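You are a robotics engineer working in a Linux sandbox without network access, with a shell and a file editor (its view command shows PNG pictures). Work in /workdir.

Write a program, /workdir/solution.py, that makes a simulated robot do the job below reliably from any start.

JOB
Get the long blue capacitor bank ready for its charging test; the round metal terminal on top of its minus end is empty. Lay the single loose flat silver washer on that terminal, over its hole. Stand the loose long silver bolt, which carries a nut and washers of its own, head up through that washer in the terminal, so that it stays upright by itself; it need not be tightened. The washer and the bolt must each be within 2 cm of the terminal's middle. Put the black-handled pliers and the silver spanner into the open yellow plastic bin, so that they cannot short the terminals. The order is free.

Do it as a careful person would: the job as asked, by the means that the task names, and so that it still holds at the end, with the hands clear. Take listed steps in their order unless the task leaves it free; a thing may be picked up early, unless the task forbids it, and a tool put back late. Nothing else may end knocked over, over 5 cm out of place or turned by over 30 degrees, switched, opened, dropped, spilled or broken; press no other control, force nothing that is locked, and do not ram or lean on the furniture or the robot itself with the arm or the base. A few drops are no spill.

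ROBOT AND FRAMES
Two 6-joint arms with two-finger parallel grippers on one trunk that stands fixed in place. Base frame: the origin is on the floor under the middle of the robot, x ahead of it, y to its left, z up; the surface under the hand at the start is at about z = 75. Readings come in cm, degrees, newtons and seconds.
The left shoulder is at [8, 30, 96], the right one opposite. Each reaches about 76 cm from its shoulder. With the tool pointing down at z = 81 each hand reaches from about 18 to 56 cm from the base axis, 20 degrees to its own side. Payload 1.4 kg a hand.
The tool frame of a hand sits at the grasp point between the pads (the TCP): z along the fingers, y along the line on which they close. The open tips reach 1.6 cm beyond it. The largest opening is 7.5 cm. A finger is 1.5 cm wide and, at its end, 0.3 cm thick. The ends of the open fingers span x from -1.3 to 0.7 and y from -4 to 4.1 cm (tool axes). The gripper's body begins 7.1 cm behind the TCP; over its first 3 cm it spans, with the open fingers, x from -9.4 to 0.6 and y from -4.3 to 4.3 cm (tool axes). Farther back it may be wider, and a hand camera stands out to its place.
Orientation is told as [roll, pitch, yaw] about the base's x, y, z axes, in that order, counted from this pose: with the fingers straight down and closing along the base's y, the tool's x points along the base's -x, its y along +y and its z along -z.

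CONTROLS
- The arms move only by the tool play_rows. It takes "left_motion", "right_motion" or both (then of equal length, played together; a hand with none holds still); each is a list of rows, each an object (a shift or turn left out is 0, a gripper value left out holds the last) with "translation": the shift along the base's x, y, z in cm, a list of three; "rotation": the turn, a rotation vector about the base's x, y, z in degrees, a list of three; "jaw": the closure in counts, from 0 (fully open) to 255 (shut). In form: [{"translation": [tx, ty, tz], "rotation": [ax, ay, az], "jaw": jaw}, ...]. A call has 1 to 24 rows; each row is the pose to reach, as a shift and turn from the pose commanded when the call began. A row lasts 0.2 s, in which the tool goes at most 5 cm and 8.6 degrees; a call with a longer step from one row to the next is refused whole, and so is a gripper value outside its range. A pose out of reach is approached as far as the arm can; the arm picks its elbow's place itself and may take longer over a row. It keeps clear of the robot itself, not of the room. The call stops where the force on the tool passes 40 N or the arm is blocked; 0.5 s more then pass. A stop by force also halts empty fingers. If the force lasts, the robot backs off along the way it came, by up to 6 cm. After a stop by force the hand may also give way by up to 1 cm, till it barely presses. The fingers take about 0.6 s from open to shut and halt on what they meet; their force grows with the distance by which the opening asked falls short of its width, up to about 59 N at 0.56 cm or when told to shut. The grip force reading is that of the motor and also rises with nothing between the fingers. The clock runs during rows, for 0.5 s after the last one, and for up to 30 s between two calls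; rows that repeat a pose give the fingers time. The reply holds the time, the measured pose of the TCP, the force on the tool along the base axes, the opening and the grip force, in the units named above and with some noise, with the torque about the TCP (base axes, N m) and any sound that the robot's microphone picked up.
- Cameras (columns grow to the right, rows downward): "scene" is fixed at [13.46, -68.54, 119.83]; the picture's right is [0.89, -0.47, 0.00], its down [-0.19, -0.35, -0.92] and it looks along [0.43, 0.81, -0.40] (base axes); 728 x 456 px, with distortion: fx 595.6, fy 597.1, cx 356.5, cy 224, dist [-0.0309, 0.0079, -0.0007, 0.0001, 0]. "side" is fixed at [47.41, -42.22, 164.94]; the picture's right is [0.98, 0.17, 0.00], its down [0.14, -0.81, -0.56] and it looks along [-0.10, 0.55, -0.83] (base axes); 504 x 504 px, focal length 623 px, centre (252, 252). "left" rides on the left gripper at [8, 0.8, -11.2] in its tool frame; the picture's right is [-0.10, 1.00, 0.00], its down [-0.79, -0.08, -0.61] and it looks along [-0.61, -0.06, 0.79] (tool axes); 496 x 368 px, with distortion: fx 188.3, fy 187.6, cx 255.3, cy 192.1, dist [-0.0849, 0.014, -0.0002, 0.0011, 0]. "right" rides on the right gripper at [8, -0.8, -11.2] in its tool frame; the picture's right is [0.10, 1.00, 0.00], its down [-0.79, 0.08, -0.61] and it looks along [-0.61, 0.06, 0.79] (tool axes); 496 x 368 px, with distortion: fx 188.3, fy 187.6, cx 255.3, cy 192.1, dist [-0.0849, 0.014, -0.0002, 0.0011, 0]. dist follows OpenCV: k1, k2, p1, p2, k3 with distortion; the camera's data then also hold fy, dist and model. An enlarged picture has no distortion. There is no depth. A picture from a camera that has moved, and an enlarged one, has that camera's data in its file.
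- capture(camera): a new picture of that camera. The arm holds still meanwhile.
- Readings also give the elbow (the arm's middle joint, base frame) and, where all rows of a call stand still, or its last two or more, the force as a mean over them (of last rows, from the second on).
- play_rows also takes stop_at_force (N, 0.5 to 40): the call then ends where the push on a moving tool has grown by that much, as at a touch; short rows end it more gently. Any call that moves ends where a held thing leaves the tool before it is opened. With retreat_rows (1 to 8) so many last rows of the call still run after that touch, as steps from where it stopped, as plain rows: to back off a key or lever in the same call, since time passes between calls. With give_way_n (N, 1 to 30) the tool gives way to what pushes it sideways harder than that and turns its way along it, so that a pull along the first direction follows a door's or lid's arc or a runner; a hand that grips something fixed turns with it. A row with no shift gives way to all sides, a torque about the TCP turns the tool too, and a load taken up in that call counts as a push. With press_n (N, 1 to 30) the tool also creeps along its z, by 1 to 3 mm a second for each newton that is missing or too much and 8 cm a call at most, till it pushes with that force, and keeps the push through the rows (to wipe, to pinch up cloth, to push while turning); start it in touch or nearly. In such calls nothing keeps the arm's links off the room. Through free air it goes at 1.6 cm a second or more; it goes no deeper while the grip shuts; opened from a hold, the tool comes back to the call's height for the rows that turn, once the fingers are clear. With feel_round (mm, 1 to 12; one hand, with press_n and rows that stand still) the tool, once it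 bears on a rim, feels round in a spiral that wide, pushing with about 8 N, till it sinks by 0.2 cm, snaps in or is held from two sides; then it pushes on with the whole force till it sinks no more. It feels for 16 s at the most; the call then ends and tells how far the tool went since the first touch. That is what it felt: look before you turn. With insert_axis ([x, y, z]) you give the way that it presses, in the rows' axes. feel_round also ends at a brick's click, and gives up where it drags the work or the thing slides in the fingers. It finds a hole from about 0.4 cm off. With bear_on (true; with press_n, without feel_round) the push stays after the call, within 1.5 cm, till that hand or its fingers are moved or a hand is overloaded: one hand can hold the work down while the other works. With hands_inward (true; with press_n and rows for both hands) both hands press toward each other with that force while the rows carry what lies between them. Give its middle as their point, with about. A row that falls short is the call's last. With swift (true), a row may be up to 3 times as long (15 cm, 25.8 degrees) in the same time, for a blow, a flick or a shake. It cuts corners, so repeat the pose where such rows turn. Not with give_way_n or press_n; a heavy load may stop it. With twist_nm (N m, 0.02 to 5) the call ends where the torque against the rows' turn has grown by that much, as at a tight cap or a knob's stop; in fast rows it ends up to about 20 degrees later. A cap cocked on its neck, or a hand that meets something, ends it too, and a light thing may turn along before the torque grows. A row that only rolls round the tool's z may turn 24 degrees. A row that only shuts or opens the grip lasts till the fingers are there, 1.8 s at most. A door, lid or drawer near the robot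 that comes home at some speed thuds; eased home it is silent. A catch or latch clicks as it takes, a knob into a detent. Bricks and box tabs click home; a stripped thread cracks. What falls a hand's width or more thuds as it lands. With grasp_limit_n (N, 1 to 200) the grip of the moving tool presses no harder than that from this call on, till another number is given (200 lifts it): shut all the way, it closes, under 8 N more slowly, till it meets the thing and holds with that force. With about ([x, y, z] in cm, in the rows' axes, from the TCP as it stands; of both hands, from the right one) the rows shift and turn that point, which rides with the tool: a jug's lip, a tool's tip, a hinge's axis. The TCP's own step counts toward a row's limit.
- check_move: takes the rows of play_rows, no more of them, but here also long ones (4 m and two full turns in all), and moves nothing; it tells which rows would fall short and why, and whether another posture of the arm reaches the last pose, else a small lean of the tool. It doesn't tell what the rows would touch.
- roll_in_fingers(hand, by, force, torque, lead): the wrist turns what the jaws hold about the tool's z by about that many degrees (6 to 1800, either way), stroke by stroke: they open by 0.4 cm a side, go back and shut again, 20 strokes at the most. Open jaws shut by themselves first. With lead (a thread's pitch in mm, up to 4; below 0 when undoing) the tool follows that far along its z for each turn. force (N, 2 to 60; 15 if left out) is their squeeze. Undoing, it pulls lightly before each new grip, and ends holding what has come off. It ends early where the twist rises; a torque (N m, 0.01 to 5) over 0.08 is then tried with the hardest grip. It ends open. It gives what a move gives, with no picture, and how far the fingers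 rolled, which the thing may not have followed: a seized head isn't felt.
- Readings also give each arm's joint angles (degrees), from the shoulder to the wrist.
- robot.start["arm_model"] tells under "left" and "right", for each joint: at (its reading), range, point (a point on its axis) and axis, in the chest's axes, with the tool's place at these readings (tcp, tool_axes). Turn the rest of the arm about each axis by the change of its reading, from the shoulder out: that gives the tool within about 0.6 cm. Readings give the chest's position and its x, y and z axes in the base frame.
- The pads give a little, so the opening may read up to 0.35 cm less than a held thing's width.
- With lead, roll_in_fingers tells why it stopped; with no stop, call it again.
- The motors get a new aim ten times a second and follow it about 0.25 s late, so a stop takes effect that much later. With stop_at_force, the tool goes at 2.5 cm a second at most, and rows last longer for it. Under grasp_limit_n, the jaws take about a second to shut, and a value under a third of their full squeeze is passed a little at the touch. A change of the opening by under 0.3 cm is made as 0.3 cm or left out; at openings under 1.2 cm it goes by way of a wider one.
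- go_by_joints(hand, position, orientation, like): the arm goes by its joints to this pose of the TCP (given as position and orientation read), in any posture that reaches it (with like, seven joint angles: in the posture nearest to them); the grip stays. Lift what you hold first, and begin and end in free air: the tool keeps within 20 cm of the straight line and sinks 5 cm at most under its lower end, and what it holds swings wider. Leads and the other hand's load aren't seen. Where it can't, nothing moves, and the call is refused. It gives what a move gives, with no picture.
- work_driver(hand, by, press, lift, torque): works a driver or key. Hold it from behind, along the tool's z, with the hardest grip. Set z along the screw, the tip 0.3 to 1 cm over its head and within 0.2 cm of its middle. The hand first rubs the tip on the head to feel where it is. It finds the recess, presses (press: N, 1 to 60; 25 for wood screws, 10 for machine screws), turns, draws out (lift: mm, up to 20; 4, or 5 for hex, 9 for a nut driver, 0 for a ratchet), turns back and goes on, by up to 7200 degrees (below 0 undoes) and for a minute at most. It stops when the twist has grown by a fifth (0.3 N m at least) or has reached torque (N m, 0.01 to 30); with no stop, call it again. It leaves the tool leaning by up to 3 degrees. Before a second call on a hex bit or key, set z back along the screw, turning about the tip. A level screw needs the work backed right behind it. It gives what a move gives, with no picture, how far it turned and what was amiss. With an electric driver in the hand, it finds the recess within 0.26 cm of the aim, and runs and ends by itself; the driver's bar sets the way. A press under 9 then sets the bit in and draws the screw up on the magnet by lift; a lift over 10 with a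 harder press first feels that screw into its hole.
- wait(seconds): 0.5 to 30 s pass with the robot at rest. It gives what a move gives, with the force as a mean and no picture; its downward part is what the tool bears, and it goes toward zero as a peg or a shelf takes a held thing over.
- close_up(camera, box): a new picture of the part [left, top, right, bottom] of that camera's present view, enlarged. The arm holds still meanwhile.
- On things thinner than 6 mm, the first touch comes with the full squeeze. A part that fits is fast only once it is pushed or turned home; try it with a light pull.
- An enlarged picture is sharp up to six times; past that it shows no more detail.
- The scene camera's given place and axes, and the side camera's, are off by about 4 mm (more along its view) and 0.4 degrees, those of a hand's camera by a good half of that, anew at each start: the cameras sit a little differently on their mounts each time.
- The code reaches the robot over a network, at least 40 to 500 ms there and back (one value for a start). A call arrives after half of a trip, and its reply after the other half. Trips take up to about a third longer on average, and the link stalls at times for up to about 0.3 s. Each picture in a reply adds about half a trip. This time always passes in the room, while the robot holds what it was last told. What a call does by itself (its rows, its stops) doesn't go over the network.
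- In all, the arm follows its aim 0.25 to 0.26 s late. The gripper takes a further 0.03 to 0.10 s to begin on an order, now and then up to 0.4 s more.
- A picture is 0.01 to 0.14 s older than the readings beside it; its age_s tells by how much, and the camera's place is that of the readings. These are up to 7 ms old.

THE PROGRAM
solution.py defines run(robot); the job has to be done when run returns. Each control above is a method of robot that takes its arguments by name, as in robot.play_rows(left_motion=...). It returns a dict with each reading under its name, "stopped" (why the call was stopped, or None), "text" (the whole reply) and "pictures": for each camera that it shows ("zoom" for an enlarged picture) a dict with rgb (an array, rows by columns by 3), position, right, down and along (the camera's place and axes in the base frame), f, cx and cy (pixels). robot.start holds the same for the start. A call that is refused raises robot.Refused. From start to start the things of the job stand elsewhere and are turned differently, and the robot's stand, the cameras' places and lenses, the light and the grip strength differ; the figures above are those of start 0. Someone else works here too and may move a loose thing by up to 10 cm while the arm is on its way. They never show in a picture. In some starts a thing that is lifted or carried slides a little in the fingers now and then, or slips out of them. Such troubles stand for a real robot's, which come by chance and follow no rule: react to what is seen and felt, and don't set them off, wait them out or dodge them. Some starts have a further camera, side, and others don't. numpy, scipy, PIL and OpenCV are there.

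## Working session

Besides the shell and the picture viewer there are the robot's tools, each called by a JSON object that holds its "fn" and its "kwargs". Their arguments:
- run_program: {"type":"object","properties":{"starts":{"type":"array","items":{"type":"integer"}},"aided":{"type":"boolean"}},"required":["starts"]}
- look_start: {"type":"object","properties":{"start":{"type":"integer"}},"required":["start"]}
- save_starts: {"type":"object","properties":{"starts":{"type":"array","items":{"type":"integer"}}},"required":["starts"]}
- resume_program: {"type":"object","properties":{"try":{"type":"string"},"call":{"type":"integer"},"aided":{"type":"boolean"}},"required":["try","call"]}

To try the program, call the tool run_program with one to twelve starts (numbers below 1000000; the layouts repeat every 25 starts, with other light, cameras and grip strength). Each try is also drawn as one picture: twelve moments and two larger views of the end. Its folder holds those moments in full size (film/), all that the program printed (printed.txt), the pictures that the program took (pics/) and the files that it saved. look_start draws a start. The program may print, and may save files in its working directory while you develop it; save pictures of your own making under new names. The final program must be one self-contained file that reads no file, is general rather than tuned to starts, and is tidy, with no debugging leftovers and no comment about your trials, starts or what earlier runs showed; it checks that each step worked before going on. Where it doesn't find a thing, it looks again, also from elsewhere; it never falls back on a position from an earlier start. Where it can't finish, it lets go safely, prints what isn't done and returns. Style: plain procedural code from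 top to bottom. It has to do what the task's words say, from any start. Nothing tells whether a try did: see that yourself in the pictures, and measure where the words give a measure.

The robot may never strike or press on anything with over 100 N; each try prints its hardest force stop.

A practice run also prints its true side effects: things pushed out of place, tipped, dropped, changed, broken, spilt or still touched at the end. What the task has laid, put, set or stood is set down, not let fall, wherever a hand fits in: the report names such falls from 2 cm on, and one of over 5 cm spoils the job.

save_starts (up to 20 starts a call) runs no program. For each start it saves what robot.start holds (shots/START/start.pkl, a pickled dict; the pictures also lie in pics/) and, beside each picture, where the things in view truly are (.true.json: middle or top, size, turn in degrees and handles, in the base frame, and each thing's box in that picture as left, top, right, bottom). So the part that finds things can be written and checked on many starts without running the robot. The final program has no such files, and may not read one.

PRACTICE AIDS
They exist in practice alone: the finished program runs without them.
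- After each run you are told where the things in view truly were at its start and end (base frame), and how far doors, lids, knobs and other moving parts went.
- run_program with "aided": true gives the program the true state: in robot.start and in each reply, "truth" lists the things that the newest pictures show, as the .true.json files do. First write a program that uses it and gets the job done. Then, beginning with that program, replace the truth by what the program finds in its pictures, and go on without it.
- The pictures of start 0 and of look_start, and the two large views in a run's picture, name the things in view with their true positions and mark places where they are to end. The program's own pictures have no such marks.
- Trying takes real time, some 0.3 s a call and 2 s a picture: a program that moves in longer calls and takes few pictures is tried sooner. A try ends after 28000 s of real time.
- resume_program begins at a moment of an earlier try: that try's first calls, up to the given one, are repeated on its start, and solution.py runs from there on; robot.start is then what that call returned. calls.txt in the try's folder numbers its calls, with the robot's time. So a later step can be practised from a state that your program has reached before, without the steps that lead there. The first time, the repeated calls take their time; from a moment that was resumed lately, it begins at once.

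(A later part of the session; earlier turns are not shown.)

```bash
cd /workdir && sed -n 1040,1535p solution.py
```

```text
    return room


# ---------------------------------------------------------------- finding things

def middle_of(thing, values):
    return placed(values_pose(values), [thing.middle])[0]


def outline_ends(thing, values):
    """A thing's middle, and the points that lie farthest from it along its heading."""
    reach = (thing.hull[:, 0].max() - thing.middle[0]) * np.array([[0, 0, 0], [-1, 0, 0], [1, 0, 0]])
    return placed(values_pose(values), thing.middle + reach)


def spread(thing, slack, tilt=0.0):
    """How far each of a thing's values may be off, when its place may be off by the slack."""
    return [slack, slack, min(slack, 0.3), tilt, tilt, slack * thing.twist, 3.0 * (thing.outline is pliers_outline)]


def both_ways(values):
    return [np.r_[values[:5], values[5] + flip, 0] for flip in (0, 180)]


def lookalikes(thing, values):
    """The values, and others with which the thing has much the same outline."""
    if thing.outline is spanner_outline:
        return [np.r_[values[:6], face] for face in (0, 1)]
    if thing.outline is fallen_bolt_outline:
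        return both_ways(values)
    return [values]


def fit_thing(views, thing, values, slack):
    """Fits a thing near a place. Gives its values and the share of its outline that shows."""
    doubts = spread(thing, slack, thing.lean[int(values[2] > BENCH + 3)])
    fits = [fit_outline(views, thing.outline, start, doubts) for start in lookalikes(thing, values)]
    return max(fits, key=lambda fit: fit[1])


def only_terminal(view, terminal, values, share):
    """Whether what was fitted as the washer, with this share of its outline, is just the bare terminal."""
    if np.linalg.norm((values - terminal.values)[:2]) > 1.6 or values[2] < BENCH + 3:
        return False
    return fit_thing([view], terminal, terminal.values, 0.5)[1] > share + 0.07


def measure(hand, thing, values, slack, doubt=1.0):
    """Takes a close picture and fits a thing there. Gives its values, or None if too little of it shows."""
    view = look(hand, middle_of(thing, values), thing.radius + 2 * slack)
    found, share = fit_thing([view], thing, values, slack)
    if thing.outline is washer_outline and only_terminal(view, thing.target, found, share):
        return None
    return found if share > thing.clear * doubt and abs(found[2] - values[2]) < 1.2 else None


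def follow(hand, thing, slack, doubt=None):
    """Measures a thing again, near where it was."""
    values = measure(hand, thing, thing.values, slack, doubt or 0.55 + 0.7 * slack)
    if values is None:
        raise Failed(f"the {thing.name} cannot be seen in the expected place")
    thing.values = values


def look_round(hand, room, forms, spot):
    """Looks at the surroundings of a spot from two sides, and gives the likeliest places there of a thing's forms."""
    views = []
    for swing in (-30, 30):
        with suppress(NoWay):
            travel(hand, vantage(hand, room, spot[None] + forms[0].height * UP, swing))
            views.append(look(hand, spot, 13 + forms[0].radius))
    places = [(fit_thing(views, form, values, 0.4)[1] / form.clear * 0.95 ** rank, form, values)
              for form in forms for rank, values in enumerate(search(views, form, spot[2], spot))]
    return [place[1:] for place in sorted(places, key=lambda place: -place[0])[:2]]


def guesses(hand, room, forms):
    """Where a thing may be, and in which form, the likeliest first. When they run out, the hand looks for more."""
    thing, mouth = forms[0], room.terminal.values[:3]
    known = [(form, form.values) for form in forms if form.values is not None]
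    yield from known
    if thing.taken_from is None:
        yield from ((thing, values) for values in search(room.views, thing, BENCH)[:2])
    elif thing.target is room.terminal:
        yield thing, np.r_[mouth + thing.height * UP, 0, 0, 0, 0]
    hint = (known[0][1] if known else mouth)[:2]
    yield from look_round(hand, room, forms, np.r_[hint, BENCH])
    if thing.target is room.terminal:
        yield from look_round(hand, room, [thing], mouth - 0.45 * UP)
    spots = [np.array([x, y, BENCH]) for x in (34, 52) for y in range(-32, 49, 16) if y * hand.side > -20]
    for spot in sorted(spots, key=lambda spot: np.linalg.norm(spot[:2] - hint)):
        yield from look_round(hand, room, forms, spot)


def find(hand, room, *forms):
    """Makes sure where a thing is, with a close picture from above. Gives the form in which it was found."""
    for form, guess in guesses(hand, room, forms):
        with suppress(NoWay):
            travel(hand, vantage(hand, room, outline_ends(form, guess)))
            values = measure(hand, form, guess, 0.5, 1.1)
            if values is not None:
                for other in forms:
                    other.values = values if other is form else None
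                return form
    raise NoWay(f"the {hand.name} camera does not find the {forms[0].name}")


def find_terminal(hand, room, bank):
    """Looks at the bank's ends, the nearer one first, for the terminal that is empty."""
    ends = both_ways(bank)
    tops = [placed(values_pose(end), [TERMINAL])[0] for end in ends]
    if room.terminal.values is not None and min(np.linalg.norm(tops - room.terminal.values[:3], axis=1)) < 2.5:
        return
    for end, top in sorted(zip(ends, tops), key=lambda pair: np.linalg.norm(pair[1])):
        room.bank.values = end
        for swing in (0, 40):
            travel(hand, vantage(hand, room, top[None], swing))
            room.terminal.values = measure(hand, room.terminal, np.r_[top, 0, 0, 0, 0], 0.7)
            if room.terminal.values is not None:
                end[:2] += room.terminal.values[:2] - top[:2]
                return
    raise Failed("no empty terminal is to be seen")


def find_hole(hand, room):
    """Measures the washer on the terminal, and the hole through it. Gives the level way from one to the other."""
    washer, terminal = room.washer, room.terminal
    view = look(hand, washer.values[:3], 2.8)
    values, share = fit_outline([view], washer_outline, np.r_[washer.values[:3], 0, 0, 0, 0], spread(washer, 0.4))
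    if share < 0.3 or only_terminal(view, terminal, values, share):
        raise Failed("the washer is not to be seen on the terminal")
    top = values[:3]
    expected = np.r_[(top + terminal.values[:3])[:2] / 2, top[2] - WASHER_HEIGHT]
    mouth, hole_share = fit_outline([view], hole_outline, expected, [0.2, 0.2, 0],
                                    lambda view: washer_window(top, view))
    if hole_share < 0.12 or np.linalg.norm((mouth - terminal.values[:3])[:2]) > 0.7:
        raise Failed("the terminal's hole is not to be seen through the washer")
    washer.values, terminal.values[:3] = values, mouth
    return mouth - top + WASHER_HEIGHT * UP


def map_room(hands, room):
    """Looks over the bench with both hands, and places the bank and the bin by their colours."""
    for hand in hands:
        park(hand)
    views = [view for hand in hands for view in survey(hand, 2 * (room.bank.values is not None))]
    if min(calibrate(hands, views)) < 100:
        raise Failed("the pictures are too poor to measure with")
    bank_score, bank = footprint(views, blue, (37.4, 6.2, 13.6))
    bin_score, box = footprint(views, yellow, (23, 14.5, 12.3))
    if bank_score < 0.15 or bin_score < 0.3:
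        raise Failed("the bank or the bin is not to be seen")
    nearest = sorted(views, key=lambda view: np.linalg.norm(view.position - box[:3]))[:8]
    fits = [fit_outline(nearest, bin_outline, values, spread(room.bin, 1.0)) for values in both_ways(box)]
    room.bin.values = max(fits, key=lambda fit: fit[1])[0]
    if room.bolt.values is None and room.fallen_bolt.values is None:
        room.bolt.values = search(views, room.bolt, BENCH)[0]
    hand = min(hands, key=lambda hand: np.linalg.norm(hand.pivots[0] - bank[:3]))
    find_terminal(hand, room, bank)
    park(hand)
    room.views = views


# ---------------------------------------------------------------- taking and letting go

def check_grip(hand, thing):
    """Makes sure that a thing is in the fingers, and measures how it sits there."""
    come_to_rest(hand)
    if not thing.width[0] < opening(hand) < thing.width[1]:
        raise Slipped(f"the {thing.name} missed the fingers or slipped out")
    tool = tool_pose(hand)
    thing.values = pose_values(compose(tool, invert(thing.grip)), thing.values[6])
    view = look(hand, middle_of(thing, thing.values), 1.2 * thing.radius)
    fits = [fit_outline([view], thing.outline, thing.values, spread(thing, slack * thing.radius, tilt))
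            for slack, tilt in ((0.06, 0.04), (0.15, 0.12))]
    values, share = fits[int(fits[1][1] > fits[0][1] + 0.04)]
    if share < 0.65 * thing.clear:
        raise Slipped(f"the {thing.name} shifted in the fingers")
    if thing.outline is fallen_bolt_outline:                # seen end-on, it shows no more than its heading
        values[:5] = thing.values[:5]
    thing.values, thing.grip = values, compose(invert(values_pose(values)), tool)


def grasp(hand, room, thing):
    """Shuts the fingers on a thing that has been found. Flat things are taken with the tips pressed on the bench."""
    thing.grip, skew = plan_grip(hand, room, thing)
    set_jaw(hand, thing.opening)
    travel(hand, raised(hand, compose(values_pose(thing.values), thing.grip), 5))
    for slack, rise, tries in ((0.4, 1.8, 2), (0.15, 0, 6), (0.1, 0, 6)):
        follow(hand, thing, slack)
        pose = compose(values_pose(thing.values), thing.grip)
        settle(hand, lifted(pose, rise), tries=tries, tolerance=thing.tolerance)
    pressed = thing.flat and thing.values[2] < BENCH + 3
    if thing.flat:
        pose = lifted(pose, -thing.height - thing.grip_height - 0.1)
        move(hand, pose, step=0.15)
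    set_jaw(hand, thing.width[1] + 0.2, 5)
    if pressed:
        bear_down(hand, 7)
    set_jaw(hand, 0, 5)
    set_jaw(hand, 0)
    thing.taken_at, thing.taken_from = pose, thing.values.copy()
    thing.values[5] += 0.7 * skew
    thing.grip = compose(invert(values_pose(thing.values)), tool_pose(hand))
    check_grip(hand, thing)


def lift(hand, thing):
    hand.load = thing
    move(hand, *climb(hand, thing.taken_at, thing.taken_at[0][2] + 3)[1:], step=0.7)
    check_grip(hand, thing)


def carry(hand, pose):
    """Takes a load to a pose, no higher than it must go to pass over the bank."""
    travel(hand, pose, BENCH + TERMINAL[2] + 5.5 + hand.load.height + hand.load.grip_height, step=2.5)


def hover(hand, room, thing, rise):
    """Holds a thing above its target, and a little beyond it, so that the camera sees both."""
    position, rotation = plan_rest(hand, room, thing)
    beyond = 1.5 * heading(bearing(-rotation[:, 0]))
    carry(hand, raised(hand, (position + beyond, rotation), rise))
    check_grip(hand, thing)


def set_down(hand, thing, pose, gap, press):
    """Sets the held thing down from a gap above. Gives what was left of the way sideways."""
    left = settle(hand, lifted(pose, gap), invert(thing.grip)[0])
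    move(hand, lifted(pose, -press), step=0.2)
    return left * [1, 1, 0]


def let_go(hand):
    """Opens the fingers a little and takes the hand straight up."""
    set_jaw(hand, min(opening(hand) + 1.6, FULL_OPENING))
    hand.load = None
    pose = tool_pose(hand)
    path = climb(hand, pose, max(CRUISE, pose[0][2] + 3))
    move(hand, *path[1:3], step=1.0)
    move(hand, *path[3:])


def put_back(hand, thing):
    """Sets the held thing down as it was found, however it now sits in the fingers."""
    place = values_pose(thing.taken_from)
    if np.linalg.norm(tool_pose(hand)[0] - thing.taken_at[0]) > 5:
        carry(hand, raised(hand, compose(place, thing.grip), 3))
    for rise in (1.0, 0.0, -0.35):
        with suppress(Slipped):
            check_grip(hand, thing)
        settle(hand, lifted(compose(place, thing.grip), rise), invert(thing.grip)[0], tries=2)
    thing.values = thing.taken_from


def withdraw(hand):
    """After a failure: puts back what the hand still holds, and gets the hand out of the way."""
    thing = hand.load
    if thing and opening(hand) > 0.4:
        with suppress(Failed):
            put_back(hand, thing)
    elif thing:
        below = compose(tool_pose(hand), invert(thing.grip))[0][:2]
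        thing.values = np.r_[below, BENCH + thing.height, 0, 0, thing.values[5:]]
    for action in (let_go, park):
        with suppress(Failed):
            action(hand)


# ---------------------------------------------------------------- the steps of the job

def in_bin(room, tool):
    x, y, z = placed(invert(values_pose(room.bin.values)), [middle_of(tool, tool.values)])[0]
    return abs(x) < 8 and abs(y) < 6.5 and z < 5


def check_bin(hand, room, tool):
    """Measures the bin from a corner, past the held tool. From above, a shift along its length would not show."""
    box, rotation = room.bin, plan_rest(hand, room, tool)[1]
    carry(hand, raised(hand, (box.values[:3] + [-12, 14 * hand.side, 0], rotation), 23))
    view = look(hand, middle_of(box, box.values), box.radius + 6)
    places = [box.values + np.r_[shift * heading(box.values[5]), 0, 0, 0, 0] for shift in range(-9, 10, 3)]
    values, share = max((fit_thing([view], box, place, 0.8) for place in places), key=lambda fit: fit[1])
    if share < box.clear:
        raise Failed("the bin cannot be seen in the expected place")
    box.values = values


def stow(hand, room, tool):
    find(hand, room, tool)
    if in_bin(room, tool):
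        return
    grasp(hand, room, tool)
    lift(hand, tool)
    room.clear_spot.values = np.r_[middle_of(tool, tool.taken_from)[:2], BENCH, 0, 0, 0, 0]
    check_bin(hand, room, tool)
    hover(hand, room, tool, 15)
    follow(hand, room.bin, 0.4)
    pose = plan_rest(hand, room, tool)
    path = climb(hand, pose, pose[0][2] + 14)[::-1]
    settle(hand, path[0], tolerance=(0.25, 0.5), tries=2)
    move(hand, *path[1:], lifted(pose, -0.3), step=1.0)
    tool.values = pose_values(compose(tool_pose(hand), invert(tool.grip)), tool.values[6])
    tool.values[2:5] = room.bin.values[2] + room.bin.floor + tool.height, 0, 0
    let_go(hand)
    travel(hand, vantage(hand, room, outline_ends(tool, tool.values)))
    follow(hand, tool, 0.5, 0.6)
    if not in_bin(room, tool):
        raise Failed(f"the {tool.name} is not in the bin")


def off_terminal(room, thing):
    """How far a thing's foot is from the mouth of the terminal's hole: sideways and upward."""
    offset = thing.values[:3] - thing.height * UP - room.terminal.values[:3]
    return np.hypot(*offset[:2]), offset[2]


def pad_overlap(washer):
    """How far the held washer could slide before the pads would lose its rim."""
    x, _, z = invert(washer.grip)[0] - TIP
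    return min(0.25 - x, x + 0.9, -z)


def take_washer(hand, room, washer):
    """Grips the washer anew till it sits well between the pads, and lifts it."""
    for least in (0.17, 0.15, 0.13, 0.1, 0.05):
        grasp(hand, room, washer)
        if pad_overlap(washer) > least:
            lift(hand, washer)
            return
    raise Failed("the washer does not sit well between the pads")


def lay_washer(hand, room, washer):
    find(hand, room, washer)
    with suppress(Failed):
        if off_terminal(room, washer)[0] < 0.7 and np.linalg.norm(find_hole(hand, room)) < 0.2:
            return
    take_washer(hand, room, washer)
    hover(hand, room, washer, 2.4)
    follow(hand, room.terminal, 0.4)
    pose, above, way, left = plan_rest(hand, room, washer), aimed_pose(hand), 0, 0
    for _ in range(4):
        pose = pose[0] + way - left, pose[1]
        left = set_down(hand, washer, pose, 0.6, 0.3)
        washer.values[:3] = compose(tool_pose(hand), invert(washer.grip))[0]
        way = find_hole(hand, room)
        if np.linalg.norm(way) < 0.1:
            break
    hand.load = None
    set_jaw(hand, washer.opening + 0.6)
    move(hand, lifted(pose, 1.5), above, step=0.7)
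    if np.linalg.norm(find_hole(hand, room)) > 0.3:
        raise Failed("the washer is not over the hole")


def stroke(hand, bolt, pose, centre):
    """Presses lightly on the held bolt and turns it clockwise."""
    pressed = [lifted(turned(pose, centre, -angle), -0.5) for angle in range(0, bolt.stroke + 1, 15)]
    move(hand, *pressed, turned(pose, centre, -bolt.stroke), step=2.0)


def thread_holds(hand, bolt):
    """Turns the held bolt where it stands. A light pull then tells whether its thread has caught."""
    hand.load = None
    stroke(hand, bolt, tool_pose(hand), bolt.values[:3])
    before = tool_pose(hand)
    move(hand, raised(hand, before, 1.8), step=1.1)
    if tool_pose(hand)[0][2] - before[0][2] > 0.5:
        hand.load = bolt
        return False
    move(hand, before, step=1.1)
    check_grip(hand, bolt)
    return True


def start_thread(hand, room, bolt, aside):
    """Sets the held bolt through the washer, with its aim put aside by so much, and tells whether it has caught."""
    hover(hand, room, bolt, 2.4)
    if np.linalg.norm(find_hole(hand, room)) > 0.35:
        raise Failed("the washer has moved off the hole")
    position, rotation = plan_rest(hand, room, bolt)
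    pose = position + rotation[:, :2] @ aside, rotation
    set_down(hand, bolt, pose, WASHER_HEIGHT + 0.3, 0.1)
    check_grip(hand, bolt)
    if off_terminal(room, bolt)[0] < 0.45 and np.hypot(*bolt.values[3:5]) < 0.08:
        return thread_holds(hand, bolt)
    move(hand, lifted(pose, 1.2), step=0.4)
    return False


def screw_in(hand, bolt):
    """Turns the bolt on by a turn and a half, stroke by stroke."""
    centre = bolt.values[:3]
    pose = turned(tool_pose(hand), centre, bolt.stroke)
    while bolt.turned < 540:
        set_jaw(hand, bolt.opening)
        move(hand, *(turned(pose, centre, -angle) for angle in range(bolt.stroke - 15, -1, -15)), step=2.0)
        settle(hand, pose, tolerance=(0.12, 0.15), tries=3)
        if set_jaw(hand, 0, 25) < bolt.width[0]:
            raise Failed("the bolt's head is not in the fingers")
        stroke(hand, bolt, pose, centre)
        bolt.turned += bolt.stroke


def take_fallen_bolt(hand, room, fallen):
    """Takes it for the best move that there is room for: to stand it, or else to lay it pointing more nearly ahead."""
    for fallen.grips, fallen.rests in fallen.moves:
        with suppress(NoWay):
            grasp(hand, room, fallen)
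            return
    raise NoWay("there is no room to take the fallen bolt")


def raise_bolt(hand, room):
    """Brings the fallen bolt to the spot that the tools have left clear, upright if it can."""
    fallen = room.fallen_bolt
    if room.clear_spot.values is None:
        raise Failed("no clear spot is known for the fallen bolt")
    take_fallen_bolt(hand, room, fallen)
    lift(hand, fallen)
    pose = plan_rest(hand, room, fallen)
    travel(hand, raised(hand, pose, 3), step=2.5)
    set_down(hand, fallen, pose, 1.2, 0.0)
    place = compose(pose, invert(fallen.grip))
    if place[1][2, 2] > 0.5:
        fallen.values = pose_values(place, 0)
    else:
        fallen.values, room.bolt.values = None, pose_values(compose(place, LYING), 0)
    let_go(hand)


def find_upright(hand, room, bolt):
    """Finds the bolt, and stands it up on the bench if it has fallen over."""
    for _ in range(5):
        if find(hand, room, bolt, room.fallen_bolt) is bolt:
            return
        raise_bolt(hand, room)
    raise Failed("the bolt does not stay upright on the bench")


def stand_bolt(hand, room, bolt):
    find_upright(hand, room, bolt)
    if bolt.taken_from is not None and off_terminal(room, bolt)[0] > 1:
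        lay_washer(hand, room, room.washer)
        find(hand, room, bolt)
    grasp(hand, room, bolt)
    if off_terminal(room, bolt)[0] > 1 or not thread_holds(hand, bolt):
        lift(hand, bolt)
        bolt.turned = 0
        asides = [(-0.07, 0), (-0.07, 0), (0.1, 0), (-0.25, 0), (-0.07, 0.2), (-0.07, -0.2)]
        if not any(start_thread(hand, room, bolt, aside) for aside in asides):
            raise Failed("the bolt's thread does not catch")
    screw_in(hand, bolt)
    let_go(hand)
    follow(hand, bolt, 0.3)
    sideways, upward = off_terminal(room, bolt)
    if sideways > 1.2 or upward > 0.8 or np.hypot(*bolt.values[3:5]) > 0.1:
        raise Failed("the bolt does not stand in the terminal")


def persist(step, thing, hands, room):
    """Tries a step till it has worked, with the hand nearer to the target. If that finds no way, the other tries."""
    handovers = 0
    for _ in range(8):
        try:
            if not room.views:
                map_room(hands, room)
            nearer_first = sorted(hands, key=lambda hand: np.linalg.norm(hand.pivots[0] - thing.target.values[:3]))
            hand = nearer_first[handovers % 2]
            step(hand, room, thing)
            park(hand)
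            return True
        except Failed as trouble:
            print(f"Setback with the {thing.name}: {trouble}.")
            for hand in hands:
                withdraw(hand)
            handovers += isinstance(trouble, NoWay)
            if handovers == 4:
                break
            if not isinstance(trouble, Slipped):
                room.views = []
    return False


def run(robot):
    hands, room = [make_hand(robot, name) for name in ("left", "right")], make_room()
    undone = []
    for tool in (room.spanner, room.pliers):
        if not persist(stow, tool, hands, room):
            undone.append(f"the {tool.name} into the bin")
    if not persist(lay_washer, room.washer, hands, room):
        undone += ["the washer onto the terminal", "the bolt into the terminal"]
    elif not persist(stand_bolt, room.bolt, hands, room):
        undone.append("the bolt into the terminal")
    print(f"Not done: {', '.join(undone)}." if undone else "The job is done.")
```

{"fn": "run_program", "kwargs": {"starts": [252,253,254,259,260,261]}}

```text
start 252: the program ran to its end; ended at 642 s after 371 calls; force stops 0; side effects: none; picture: runs/077_start252/film.png
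truly, at the start (base frame, cm): washer middle [53.0, 0.0, 75.1], turned -90.0 degrees; supercapacitor bank middle [43.5, 24.9, 82.1], turned -82.0 degrees; minus terminal bolt middle [34.0, 15.0, 78.4], turned -90.0 degrees; pliers middle [38.8, 0.1, 75.6], turned 81.0 degrees; parts bin middle [53.0, -22.0, 81.2], turned -90.0 degrees; spanner middle [33.0, -19.7, 75.4], turned 85.0 degrees; plus terminal washer middle [41.3, 40.6, 89.4], slid to -0.0 (shut 0.0, open 2.7); plus terminal nut middle [41.3, 40.6, 90.0], turned to 90.0 degrees (shut 0.0, open 7862.0); plus terminal bolt middle [41.3, 40.6, 91.1], turned -82.0 degrees; minus terminal nut middle [34.0, 15.0, 76.5], turned to 90.0 degrees (shut 0.0, open 12470.0); minus terminal washer middle [34.0, 15.0, 75.8], slid to -0.02 (shut 0.0, open 4.3); marker pen middle [47.0, -44.0, 75.9], turned 7.0 degrees; glass fuse middle [57.0, -33.5, 75.3], turned -65.0 degrees; adapter plus wire middle [51.4, 34.0, 75.4]; pen middle [45.0, -51.0, 75.5], turned -6.0 degrees; ceramic fuse middle [61.0, -34.7, 75.3], turned -105.0 degrees
truly, at the end (base frame, cm): washer middle [45.9, 8.4, 89.4], turned -106.0 degrees; supercapacitor bank middle [43.5, 24.9, 82.1], turned -82.0 degrees; minus terminal bolt middle [45.9, 8.4, 92.5], turned 102.0 degrees; pliers middle [52.9, -22.1, 76.5], turned -1.0 degrees; parts bin middle [53.0, -22.0, 81.2], turned -90.0 degrees; spanner middle [53.1, -23.8, 75.8], turned -1.0 degrees; plus terminal bolt middle [41.3, 40.6, 91.1], turned -82.0 degrees; plus terminal nut middle [41.3, 40.6, 90.0], turned to 90.0 degrees (shut 0.0, open 7862.0); plus terminal washer middle [41.3, 40.6, 89.4], slid to -0.0 (shut 0.0, open 2.7); minus terminal nut middle [45.9, 8.4, 90.6], turned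 to 90.0 degrees (shut 0.0, open 12470.0); minus spring washer middle [45.9, 8.4, 90.1], slid to 0.03 (shut 0.0, open 4.4); minus terminal washer middle [45.9, 8.4, 89.9], slid to -0.02 (shut 0.0, open 4.3); marker pen middle [47.0, -44.0, 75.9], turned 7.0 degrees; adapter plus wire middle [51.4, 34.0, 75.4]; fan rotor middle [34.6, 62.8, 85.8], turned to -0.0 degrees (shut 0.0, open 360.0); adapter plus wire middle [50.5, 42.3, 75.5]
truly, parts that move: plus terminal washer slides from 0 (shut) to 27 (open) mm: -0 at the start, -0 to -0 on the way, -0 at the end; plus terminal nut turns from 0 (shut) to 7862 (open) degrees: 90 at the start, 90 to 90 on the way, 90 at the end; minus terminal nut turns from 0 (shut) to 12470 (open) degrees: 90 at the start, 90 to 90 on the way, 90 at the end; minus terminal washer slides from 0 (shut) to 43 (open) mm: -0.2 at the start, -0.2 to -0.2 on the way, -0.2 at the end; black alligator clip lever turns from 0 (shut) to 38 (open) degrees: -0 at the start, -0 to -0 on the way, -0 at the end; fan rotor turns from 0 (shut) to 360 (open) degrees: -0 at the start, -0 to -0 on the way, -0 at the end; pliers handle turns from 0 (shut) to 34 (open) degrees: 5 at the start, -0 to 5 on the way, 0 at the end; plus spring washer slides from 0 (shut) to 28 (open) mm: 0.3 at the start, 0.3 to 0.3 on the way, 0.3 at the end
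The job is done.

start 253: the program ran to its end; ended at 1123 s after 754 calls; force stops 0; side effects: none; picture: runs/077_start253/film.png
truly, at the start (base frame, cm): washer middle [58.0, 10.0, 75.1], turned -90.0 degrees; supercapacitor bank middle [48.5, 34.9, 82.1], turned -82.0 degrees; minus terminal bolt middle [39.0, 25.0, 78.4], turned -90.0 degrees; pliers middle [43.8, 10.1, 75.6], turned 81.0 degrees; parts bin middle [58.0, -12.0, 81.2], turned -90.0 degrees; spanner middle [38.2, -10.0, 75.4], turned 83.0 degrees; minus terminal nut middle [39.0, 25.0, 76.5], turned to 90.0 degrees (shut 0.0, open 12470.0); minus terminal washer middle [39.0, 25.0, 75.8], slid to -0.02 (shut 0.0, open 4.3); marker pen middle [52.0, -34.0, 75.9], turned 7.0 degrees; pen middle [50.0, -41.0, 75.5], turned -6.0 degrees; unmarked bare wire end middle [53.9, 25.4, 75.1], turned -90.0 degrees; plus terminal washer middle [46.3, 50.6, 89.4], slid to -0.0 (shut 0.0, open 2.7); plus spring washer middle [46.3, 50.6, 89.6], slid to 0.03 (shut 0.0, open 2.8); plus terminal nut middle [46.3, 50.6, 90.0], turned to 90.0 degrees (shut 0.0, open 7862.0); plus terminal bolt middle [46.3, 50.6, 91.1], turned -82.0 degrees; adapter minus wire middle [58.0, 36.6, 75.2]
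truly, at the end (base frame, cm): washer middle [50.9, 18.3, 89.4], turned -105.0 degrees; supercapacitor bank middle [48.4, 34.9, 82.1], turned -82.0 degrees; minus terminal bolt middle [50.8, 18.3, 92.5], turned 25.0 degrees; pliers middle [57.5, -12.0, 76.5], turned 0.0 degrees; parts bin middle [58.0, -12.0, 81.2], turned -90.0 degrees; spanner middle [58.0, -13.4, 75.8], turned -2.0 degrees; plus terminal bolt middle [46.3, 50.6, 91.1], turned -82.0 degrees; minus terminal nut middle [50.8, 18.3, 90.6], turned to 90.0 degrees (shut 0.0, open 12470.0); plus terminal nut middle [46.3, 50.6, 90.0], turned to 90.0 degrees (shut 0.0, open 7862.0); minus spring washer middle [50.8, 18.3, 90.1], slid to 0.03 (shut 0.0, open 4.4); minus terminal washer middle [50.8, 18.3, 89.9], slid to -0.02 (shut 0.0, open 4.3); plus terminal washer middle [46.3, 50.6, 89.4], slid to -0.0 (shut 0.0, open 2.7); pen middle [50.0, -41.0, 75.5], turned -6.0 degrees; marker pen middle [52.0, -34.0, 75.9], turned 7.0 degrees; unmarked bare wire end middle [53.9, 25.4, 75.1], turned -90.0 degrees; adapter minus wire middle [58.0, 36.6, 75.2]
truly, parts that move: minus terminal nut turns from 0 (shut) to 12470 (open) degrees: 90 at the start, 90 to 90 on the way, 90 at the end; minus terminal washer slides from 0 (shut) to 43 (open) mm: -0.2 at the start, -0.2 to -0.2 on the way, -0.2 at the end; plus terminal washer slides from 0 (shut) to 27 (open) mm: -0 at the start, -0 to -0 on the way, -0 at the end; plus spring washer slides from 0 (shut) to 28 (open) mm: 0.3 at the start, 0.3 to 0.3 on the way, 0.3 at the end; plus terminal nut turns from 0 (shut) to 7862 (open) degrees: 90 at the start, 90 to 90 on the way, 90 at the end; pliers handle turns from 0 (shut) to 34 (open) degrees: 5 at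 the start, -0 to 5 on the way, 0 at the end; black alligator clip lever turns from 0 (shut) to 38 (open) degrees: -0 at the start, -0 to -0 on the way, -0 at the end; minus spring washer slides from 0 (shut) to 44 (open) mm: 0.3 at the start, 0.3 to 0.3 on the way, 0.3 at the end
Setback with the bolt: the washer has moved off the hole.
Setback with the bolt: the washer missed the fingers or slipped out.
Setback with the bolt: the washer missed the fingers or slipped out.
Setback with the bolt: the washer missed the fingers or slipped out.
The job is done.

start 254: the program ran to its end; ended at 636 s after 374 calls; force stops 0; side effects: none; picture: runs/077_start254/film.png
truly, at the start (base frame, cm): washer middle [53.0, 0.0, 75.1], turned -90.0 degrees; supercapacitor bank middle [43.5, 24.9, 82.1], turned -82.0 degrees; minus terminal bolt middle [34.0, 15.0, 78.4], turned -90.0 degrees; pliers middle [38.8, 0.1, 75.6], turned 81.0 degrees; parts bin middle [53.0, -22.0, 81.2], turned -90.0 degrees; spanner middle [34.3, -20.0, 75.4], turned 75.0 degrees; plus terminal washer middle [41.3, 40.6, 89.4], slid to -0.0 (shut 0.0, open 2.7); plus terminal nut middle [41.3, 40.6, 90.0], turned to 90.0 degrees (shut 0.0, open 7862.0); plus terminal bolt middle [41.3, 40.6, 91.1], turned -82.0 degrees; minus terminal nut middle [34.0, 15.0, 76.5], turned to 90.0 degrees (shut 0.0, open 12470.0); minus terminal washer middle [34.0, 15.0, 75.8], slid to -0.02 (shut 0.0, open 4.3); marker pen middle [47.0, -44.0, 75.9], turned 7.0 degrees; glass fuse middle [57.0, -33.5, 75.3], turned -65.0 degrees; adapter plus wire middle [51.4, 34.0, 75.4]; pen middle [45.0, -51.0, 75.5], turned -6.0 degrees; ceramic fuse middle [61.0, -34.7, 75.3], turned -105.0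 degrees
truly, at the end (base frame, cm): washer middle [45.8, 8.4, 89.4], turned -107.0 degrees; supercapacitor bank middle [43.5, 24.9, 82.1], turned -82.0 degrees; minus terminal bolt middle [45.9, 8.3, 92.5], turned 94.0 degrees; pliers middle [53.3, -22.0, 76.5], turned 1.0 degrees; parts bin middle [53.0, -22.0, 81.2], turned -90.0 degrees; spanner middle [52.8, -24.3, 75.8], turned -2.0 degrees; plus terminal bolt middle [41.3, 40.6, 91.1], turned -82.0 degrees; plus terminal nut middle [41.3, 40.6, 90.0], turned to 90.0 degrees (shut 0.0, open 7862.0); plus terminal washer middle [41.3, 40.6, 89.4], slid to -0.0 (shut 0.0, open 2.7); minus terminal nut middle [45.9, 8.3, 90.6], turned to 90.0 degrees (shut 0.0, open 12470.0); minus spring washer middle [45.9, 8.3, 90.1], slid to 0.03 (shut 0.0, open 4.4); minus terminal washer middle [45.9, 8.3, 89.9], slid to -0.02 (shut 0.0, open 4.3); marker pen middle [47.0, -44.0, 75.9], turned 7.0 degrees; adapter plus wire middle [51.4, 34.0, 75.4]; fan rotor middle [34.6, 62.8, 85.8], turned to -0.0 degrees (shut 0.0, open 360.0); pen middle [45.0, -51.0, 75.5], turned -6.0 degrees
truly, parts that move: plus terminal washer slides from 0 (shut) to 27 (open) mm: -0 at the start, -0 to -0 on the way, -0 at the end; plus terminal nut turns from 0 (shut) to 7862 (open) degrees: 90 at the start, 90 to 90 on the way, 90 at the end; minus terminal nut turns from 0 (shut) to 12470 (open) degrees: 90 at the start, 90 to 90 on the way, 90 at the end; minus terminal washer slides from 0 (shut) to 43 (open) mm: -0.2 at the start, -0.2 to -0.2 on the way, -0.2 at the end; black alligator clip lever turns from 0 (shut) to 38 (open) degrees: -0 at the start, -0 to -0 on the way, -0 at the end; fan rotor turns from 0 (shut) to 360 (open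) degrees: -0 at the start, -0 to -0 on the way, -0 at the end; pliers handle turns from 0 (shut) to 34 (open) degrees: 5 at the start, -0 to 5 on the way, 0.1 at the end; plus spring washer slides from 0 (shut) to 28 (open) mm: 0.3 at the start, 0.3 to 0.3 on the way, 0.3 at the end
The job is done.

start 259: the program ran to its end; ended at 628 s after 350 calls; force stops 0; side effects: none; picture: runs/077_start259/film.png
truly, at the start (base frame, cm): washer middle [48.0, 10.0, 75.1], turned -90.0 degrees; supercapacitor bank middle [38.5, 34.9, 82.1], turned -82.0 degrees; minus terminal bolt middle [29.0, 25.0, 78.4], turned -90.0 degrees; pliers middle [31.4, 6.2, 75.6], turned 76.0 degrees; parts bin middle [48.0, -12.0, 81.2], turned -90.0 degrees; spanner middle [30.9, -16.2, 75.4], turned 101.0 degrees; minus terminal nut middle [29.0, 25.0, 76.5], turned to 90.0 degrees (shut 0.0, open 12470.0); marker pen middle [42.0, -34.0, 75.9], turned 7.0 degrees; minus terminal washer middle [29.0, 25.0, 75.8], slid to -0.02 (shut 0.0, open 4.3); pen middle [40.0, -41.0, 75.5], turned -6.0 degrees; glass fuse middle [52.0, -23.5, 75.3], turned -65.0 degrees; plus terminal washer middle [36.3, 50.6, 89.4], slid to -0.0 (shut 0.0, open 2.7); plus spring washer middle [36.3, 50.6, 89.6], slid to 0.03 (shut 0.0, open 2.8); ceramic fuse middle [56.0, -24.7, 75.3], turned -105.0 degrees; plus terminal nut middle [36.3, 50.6, 90.0], turned to 90.0 degrees (shut 0.0, open 7862.0); plus terminal bolt middle [36.3, 50.6, 91.1], turned -82.0 degrees
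truly, at the end (base frame, cm): washer middle [40.9, 18.3, 89.4], turned -100.0 degrees; supercapacitor bank middle [38.5, 34.9, 82.1], turned -82.0 degrees; minus terminal bolt middle [40.9, 18.3, 92.5], turned 103.0 degrees; pliers middle [47.6, -12.5, 76.6], turned 0.0 degrees; parts bin middle [48.0, -12.0, 81.2], turned -90.0 degrees; spanner middle [48.1, -13.8, 75.8], turned 0.0 degrees; minus terminal nut middle [40.9, 18.3, 90.6], turned to 90.0 degrees (shut 0.0, open 12470.0); minus spring washer middle [40.9, 18.3, 90.1], slid to 0.03 (shut 0.0, open 4.4); minus terminal washer middle [40.9, 18.3, 89.9], slid to -0.02 (shut 0.0, open 4.3); plus terminal bolt middle [36.3, 50.6, 91.1], turned -82.0 degrees; plus terminal nut middle [36.3, 50.6, 90.0], turned to 90.0 degrees (shut 0.0, open 7862.0); plus terminal washer middle [36.3, 50.6, 89.4], slid to -0.0 (shut 0.0, open 2.7); marker pen middle [42.0, -34.0, 75.9], turned 7.0 degrees; pen middle [40.0, -41.0, 75.5], turned -6.0 degrees; adapter minus wire middle [48.0, 36.6, 75.2]; adapter plus wire middle [46.4, 44.0, 75.4]
truly, parts that move: minus terminal nut turns from 0 (shut) to 12470 (open) degrees: 90 at the start, 90 to 90 on the way, 90 at the end; minus terminal washer slides from 0 (shut) to 43 (open) mm: -0.2 at the start, -0.2 to -0.2 on the way, -0.2 at the end; plus terminal washer slides from 0 (shut) to 27 (open) mm: -0 at the start, -0 to -0 on the way, -0 at the end; plus spring washer slides from 0 (shut) to 28 (open) mm: 0.3 at the start, 0.3 to 0.3 on the way, 0.3 at the end; plus terminal nut turns from 0 (shut) to 7862 (open) degrees: 90 at the start, 90 to 90 on the way, 90 at the end; pliers handle turns from 0 (shut) to 34 (open) degrees: 5 at the start, -0 to 5 on the way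, 0 at the end; black alligator clip lever turns from 0 (shut) to 38 (open) degrees: -0 at the start, -0 to -0 on the way, -0 at the end; multimeter range dial turns from 0 (shut) to 180 (open) degrees: 54 at the start, 54 to 54 on the way, 54 at the end
The job is done.

start 260: the program ran to its end; ended at 687 s after 383 calls; force stops 0; side effects: none; picture: runs/077_start260/film.png
truly, at the start (base frame, cm): washer middle [53.0, 5.0, 75.1], turned -90.0 degrees; supercapacitor bank middle [43.5, 29.9, 82.1], turned -82.0 degrees; minus terminal bolt middle [34.0, 20.0, 78.4], turned -90.0 degrees; pliers middle [38.8, 5.1, 75.6], turned 81.0 degrees; parts bin middle [53.0, -17.0, 81.2], turned -90.0 degrees; spanner middle [34.3, -19.6, 75.4], turned -74.0 degrees; minus terminal nut middle [34.0, 20.0, 76.5], turned to 90.0 degrees (shut 0.0, open 12470.0); minus terminal washer middle [34.0, 20.0, 75.8], slid to -0.02 (shut 0.0, open 4.3); marker pen middle [47.0, -39.0, 75.9], turned 7.0 degrees; plus terminal washer middle [41.3, 45.6, 89.4], slid to -0.0 (shut 0.0, open 2.7); plus spring washer middle [41.3, 45.6, 89.6], slid to 0.03 (shut 0.0, open 2.8); plus terminal nut middle [41.3, 45.6, 90.0], turned to 90.0 degrees (shut 0.0, open 7862.0); plus terminal bolt middle [41.3, 45.6, 91.1], turned -82.0 degrees; pen middle [45.0, -46.0, 75.5], turned -6.0 degrees; glass fuse middle [57.0, -28.5, 75.3], turned -65.0 degrees; ceramic fuse middle [61.0, -29.7, 75.3], turned -105.0 degrees
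truly, at the end (base frame, cm): washer middle [45.9, 13.4, 89.4], turned -100.0 degrees; supercapacitor bank middle [43.5, 29.9, 82.1], turned -82.0 degrees; minus terminal bolt middle [45.9, 13.3, 92.5], turned 100.0 degrees; pliers middle [52.0, -16.8, 76.4], turned -1.0 degrees; parts bin middle [53.0, -16.6, 81.2], turned -90.0 degrees; spanner middle [51.8, -18.3, 75.8], turned 180.0 degrees; plus terminal bolt middle [41.3, 45.6, 91.1], turned -82.0 degrees; plus terminal nut middle [41.3, 45.6, 90.0], turned to 90.0 degrees (shut 0.0, open 7862.0); plus terminal washer middle [41.3, 45.6, 89.4], slid to -0.0 (shut 0.0, open 2.7); minus terminal nut middle [45.9, 13.3, 90.6], turned to 90.0 degrees (shut 0.0, open 12470.0); minus spring washer middle [45.9, 13.3, 90.1], slid to 0.03 (shut 0.0, open 4.4); minus terminal washer middle [45.9, 13.3, 89.9], slid to -0.02 (shut 0.0, open 4.3); marker pen middle [47.0, -39.0, 75.9], turned 7.0 degrees; pen middle [45.0, -46.0, 75.5], turned -6.0 degrees; adapter plus wire middle [51.4, 39.0, 75.4]; adapter minus wire middle [53.0, 31.6, 75.2]
truly, parts that move: minus terminal nut turns from 0 (shut) to 12470 (open) degrees: 90 at the start, 90 to 90 on the way, 90 at the end; minus terminal washer slides from 0 (shut) to 43 (open) mm: -0.2 at the start, -0.2 to -0.2 on the way, -0.2 at the end; plus terminal washer slides from 0 (shut) to 27 (open) mm: -0 at the start, -0 to -0 on the way, -0 at the end; plus spring washer slides from 0 (shut) to 28 (open) mm: 0.3 at the start, 0.3 to 0.3 on the way, 0.3 at the end; plus terminal nut turns from 0 (shut) to 7862 (open) degrees: 90 at the start, 90 to 90 on the way, 90 at the end; pliers handle turns from 0 (shut) to 34 (open) degrees: 5 at the start, -0 to 5 on the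 way, -0 at the end; black alligator clip lever turns from 0 (shut) to 38 (open) degrees: -0 at the start, -0 to -0 on the way, -0 at the end; multimeter range dial turns from 0 (shut) to 180 (open) degrees: 54 at the start, 54 to 54 on the way, 54 at the end
The job is done.

start 261: the program ran to its end; ended at 2272 s after 1322 calls; force stops 0; side effects: minus bolt tipped; minus bolt on the floor; minus bolt was dropped, not set down; picture: runs/077_start261/film.png
truly, at the start (base frame, cm): washer middle [53.0, 10.0, 75.1], turned -90.0 degrees; supercapacitor bank middle [43.5, 34.9, 82.1], turned -82.0 degrees; minus terminal bolt middle [34.0, 25.0, 78.4], turned -90.0 degrees; pliers middle [38.8, 10.1, 75.6], turned 81.0 degrees; parts bin middle [53.0, -12.0, 81.2], turned -90.0 degrees; spanner middle [34.8, -13.2, 75.4], turned 66.0 degrees; minus terminal nut middle [34.0, 25.0, 76.5], turned to 90.0 degrees (shut 0.0, open 12470.0); minus terminal washer middle [34.0, 25.0, 75.8], slid to -0.02 (shut 0.0, open 4.3); marker pen middle [47.0, -34.0, 75.9], turned 7.0 degrees; pen middle [45.0, -41.0, 75.5], turned -6.0 degrees; glass fuse middle [57.0, -23.5, 75.3], turned -65.0 degrees; plus terminal washer middle [41.3, 50.6, 89.4], slid to -0.0 (shut 0.0, open 2.7); plus spring washer middle [41.3, 50.6, 89.6], slid to 0.03 (shut 0.0, open 2.8); plus terminal nut middle [41.3, 50.6, 90.0], turned to 90.0 degrees (shut 0.0, open 7862.0); plus terminal bolt middle [41.3, 50.6, 91.1], turned -82.0 degrees; pliers handle middle [36.7, 10.3, 75.6], turned to 5.0 degrees (shut 0.0, open 34.0)
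truly, at the end (base frame, cm): washer middle [45.8, 18.4, 89.4], turned -93.0 degrees; supercapacitor bank middle [43.5, 34.9, 82.1], turned -82.0 degrees; minus terminal bolt middle [17.2, 24.9, 1.1], turned -93.0 degrees; pliers middle [52.7, -12.1, 76.5], turned 2.0 degrees; parts bin middle [53.0, -12.0, 81.2], turned -90.0 degrees; spanner middle [52.7, -14.3, 75.8], turned -6.0 degrees; plus terminal bolt middle [41.3, 50.6, 91.1], turned -82.0 degrees; plus terminal nut middle [41.3, 50.6, 90.0], turned to 90.0 degrees (shut 0.0, open 7862.0); plus spring washer middle [41.3, 50.6, 89.6], slid to 0.03 (shut 0.0, open 2.8); plus terminal washer middle [41.3, 50.6, 89.4], slid to -0.0 (shut 0.0, open 2.7); pen middle [45.0, -41.0, 75.5], turned -6.0 degrees; marker pen middle [47.0, -34.0, 75.9], turned 7.0 degrees; adapter minus wire middle [53.0, 36.6, 75.2]; adapter plus wire middle [51.4, 44.0, 75.4]; black meter lead middle [56.6, 32.2, 76.2]; red meter lead middle [56.8, 34.3, 76.4]
truly, parts that move: minus terminal nut turns from 0 (shut) to 12470 (open) degrees: 90 at the start, 90 to 90 on the way, 90 at the end; minus terminal washer slides from 0 (shut) to 43 (open) mm: -0.2 at the start, -0.2 to -0.2 on the way, -0.2 at the end; plus terminal washer slides from 0 (shut) to 27 (open) mm: -0 at the start, -0 to -0 on the way, -0 at the end; plus spring washer slides from 0 (shut) to 28 (open) mm: 0.3 at the start, 0.3 to 0.3 on the way, 0.3 at the end; plus terminal nut turns from 0 (shut) to 7862 (open) degrees: 90 at the start, 90 to 90 on the way, 90 at the end; pliers handle turns from 0 (shut) to 34 (open) degrees: 5 at the start, -0 to 5 on the way, 0 at the end; black alligator clip lever turns from 0 (shut) to 38 (open) degrees: -0 at the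 start, -0 to -0 on the way, -0 at the end; multimeter range dial turns from 0 (shut) to 180 (open) degrees: 54 at the start, 54 to 54 on the way, 54 at the end
Setback with the bolt: stopped in row 4 (left hand): the held thing left the tool; the commanded pose is now the measured one.
Setback with the bolt: the left camera does not find the bolt.
Setback with the bolt: the fallen bolt cannot be seen in the expected place.
Setback with the bolt: the fallen bolt cannot be seen in the expected place.
Setback with the bolt: the fallen bolt cannot be seen in the expected place.
Setback with the bolt: the fallen bolt cannot be seen in the expected place.
Setback with the bolt: there is no room to take the fallen bolt.
Setback with the bolt: the left camera does not find the bolt.
Not done: the bolt into the terminal.
```

```bash
cd /workdir && ls runs/077_start261 runs/077_start261/film && grep -n -i "left the tool\|thud\|stopped" runs/077_start261/calls.txt | head; sed -n 255,300p runs/077_start261/calls.txt | cut -c1-220
```

```text
runs/077_start261:
calls.txt
film
film.png
pics
printed.txt
solution.py

runs/077_start261/film:
00_0s.png
01_47s.png
02_96s.png
03_208s.png
04_349s.png
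05_537s.png
06_778s.png
07_969s.png
08_1200s.png
09_1555s.png
10_1916s.png
11_2272s.png
255 424.6 s play_rows
256 425.8 s play_rows
257 426.9 s play_rows
258 428.1 s play_rows
259 429.3 s play_rows
260 430.5 s play_rows
261 432.5 s play_rows
262 433.6 s wait
263 433.8 s close_up
264 435.7 s play_rows
265 437.9 s play_rows
266 438.9 s wait
267 440.0 s wait
268 440.1 s close_up
269 444.1 s play_rows
270 445.7 s play_rows
271 448.1 s play_rows
272 449.1 s wait
273 449.2 s close_up
274 453.3 s play_rows
275 457.5 s play_rows
276 458.7 s wait
277 458.8 s close_up
278 460.8 s play_rows
279 461.8 s wait
280 461.9 s close_up
281 463.4 s play_rows
282 464.6 s play_rows
283 465.8 s play_rows
284 467.0 s play_rows
285 468.1 s wait
286 468.2 s close_up
287 469.6 s play_rows
288 470.7 s play_rows
289 472.4 s play_rows
290 474.1 s play_rows
291 475.6 s play_rows
292 476.6 s wait
293 477.7 s wait
294 477.8 s close_up
295 480.3 s play_rows
296 481.4 s wait
297 482.5 s wait
298 482.6 s close_up
299 484.5 s play_rows
300 486.1 s play_rows
```

View /workdir/runs/077_start261/film.png

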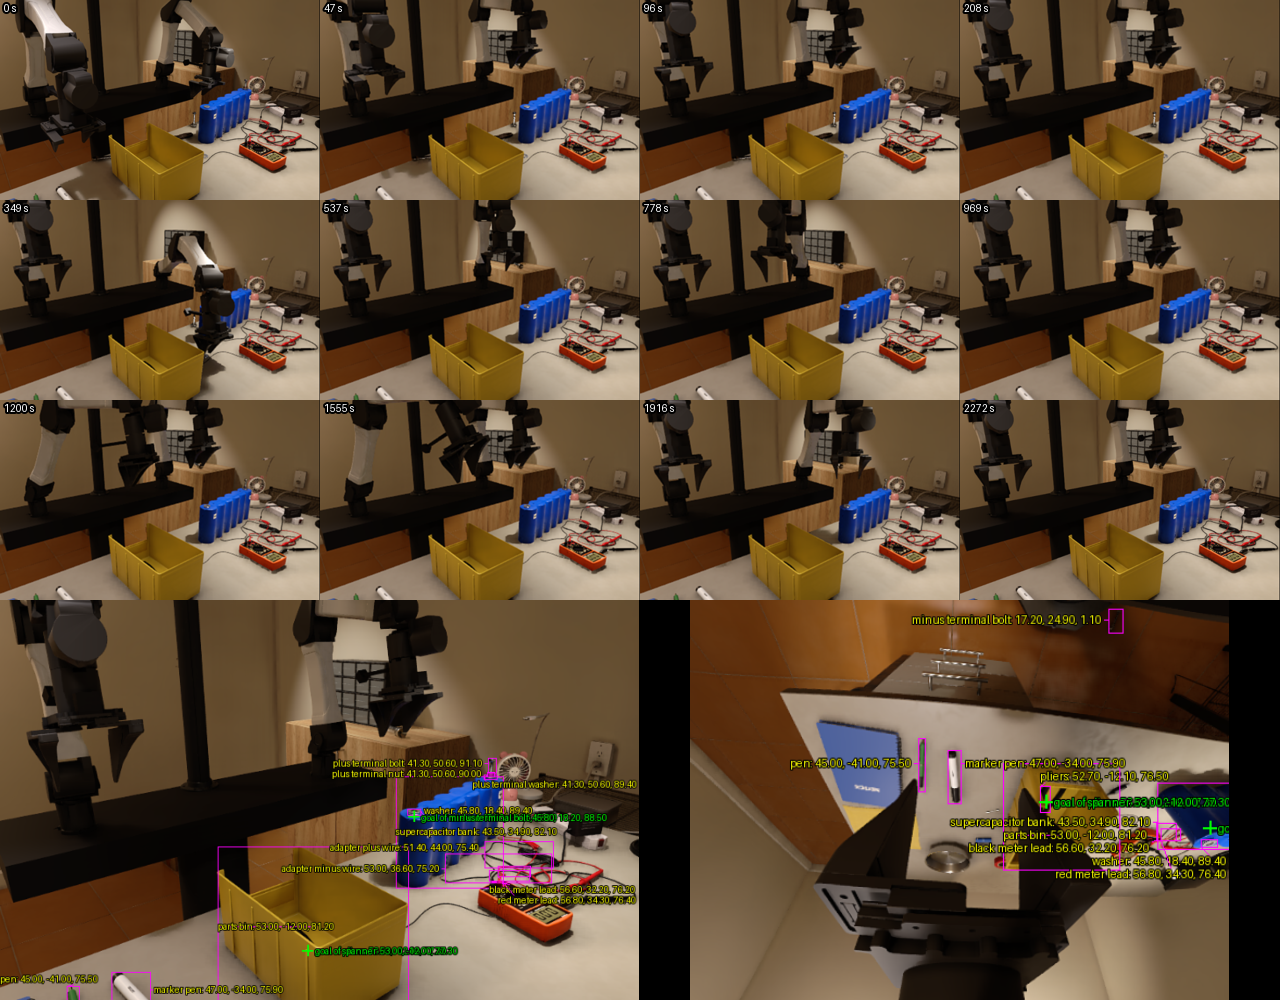

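```bash
cd /workdir && sed -n 296,325p runs/077_start261/calls.txt; ls runs/077_start261/pics | grep png | sed -n 55,85p; cat tools/sheet.py
```

```text
296 481.4 s wait
297 482.5 s wait
298 482.6 s close_up
299 484.5 s play_rows
300 486.1 s play_rows
301 488.3 s play_rows
302 489.5 s play_rows
303 493.5 s play_rows
304 495.3 s play_rows
305 496.6 s play_rows
306 498.4 s play_rows
307 499.2 s play_rows
308 501.0 s play_rows
309 502.4 s play_rows
310 504.8 s play_rows
311 505.9 s wait
312 506.0 s close_up
313 508.6 s play_rows
314 509.7 s wait
315 509.8 s close_up
316 512.1 s play_rows
317 513.2 s wait
318 513.2 s close_up
319 516.6 s play_rows
320 517.7 s wait
321 517.8 s close_up
322 537.4 s play_rows
323 538.4 s wait
324 538.5 s close_up
325 541.3 s play_rows
1087_right.png
1090_right.png
1092_zoom.png
1095_right.png
1098_right.png
1101_right.png
1103_zoom.png
1106_right.png
1108_zoom.png
1111_right.png
1115_right.png
1118_right.png
111_zoom.png
1125_zoom.png
1129_zoom.png
1133_zoom.png
1150_left.png
1153_left.png
1156_left.png
1158_zoom.png
115_zoom.png
1161_left.png
1164_left.png
1167_left.png
1169_zoom.png
1172_left.png
1174_zoom.png
1178_left.png
1181_left.png
1184_left.png
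1189_right.png
import sys,glob,cv2,numpy as np
run,a,b=sys.argv[1],int(sys.argv[2]),int(sys.argv[3]);w=int(sys.argv[5]) if len(sys.argv)>5 else 310
ims=[]
for f in sorted(glob.glob(f'/workdir/runs/{run}/pics/*.png')):
    n=int(f.split('/')[-1].split('_')[0])
    if a<=n<=b:
        im=cv2.resize(cv2.imread(f),(w,w*368//496),interpolation=cv2.INTER_AREA);cv2.putText(im,str(n),(3,14),0,.5,(0,255,255),1);ims.append(im)
c=1550//w
while len(ims)%c:ims.append(ims[0]*0)
cv2.imwrite(sys.argv[4],np.vstack([np.hstack(ims[i:i+c]) for i in range(0,len(ims),c)]))
```

```bash
cd /workdir && python tools/sheet.py 077_start261 277 345 /tmp/s.png 380
```

```text
(no output)
```

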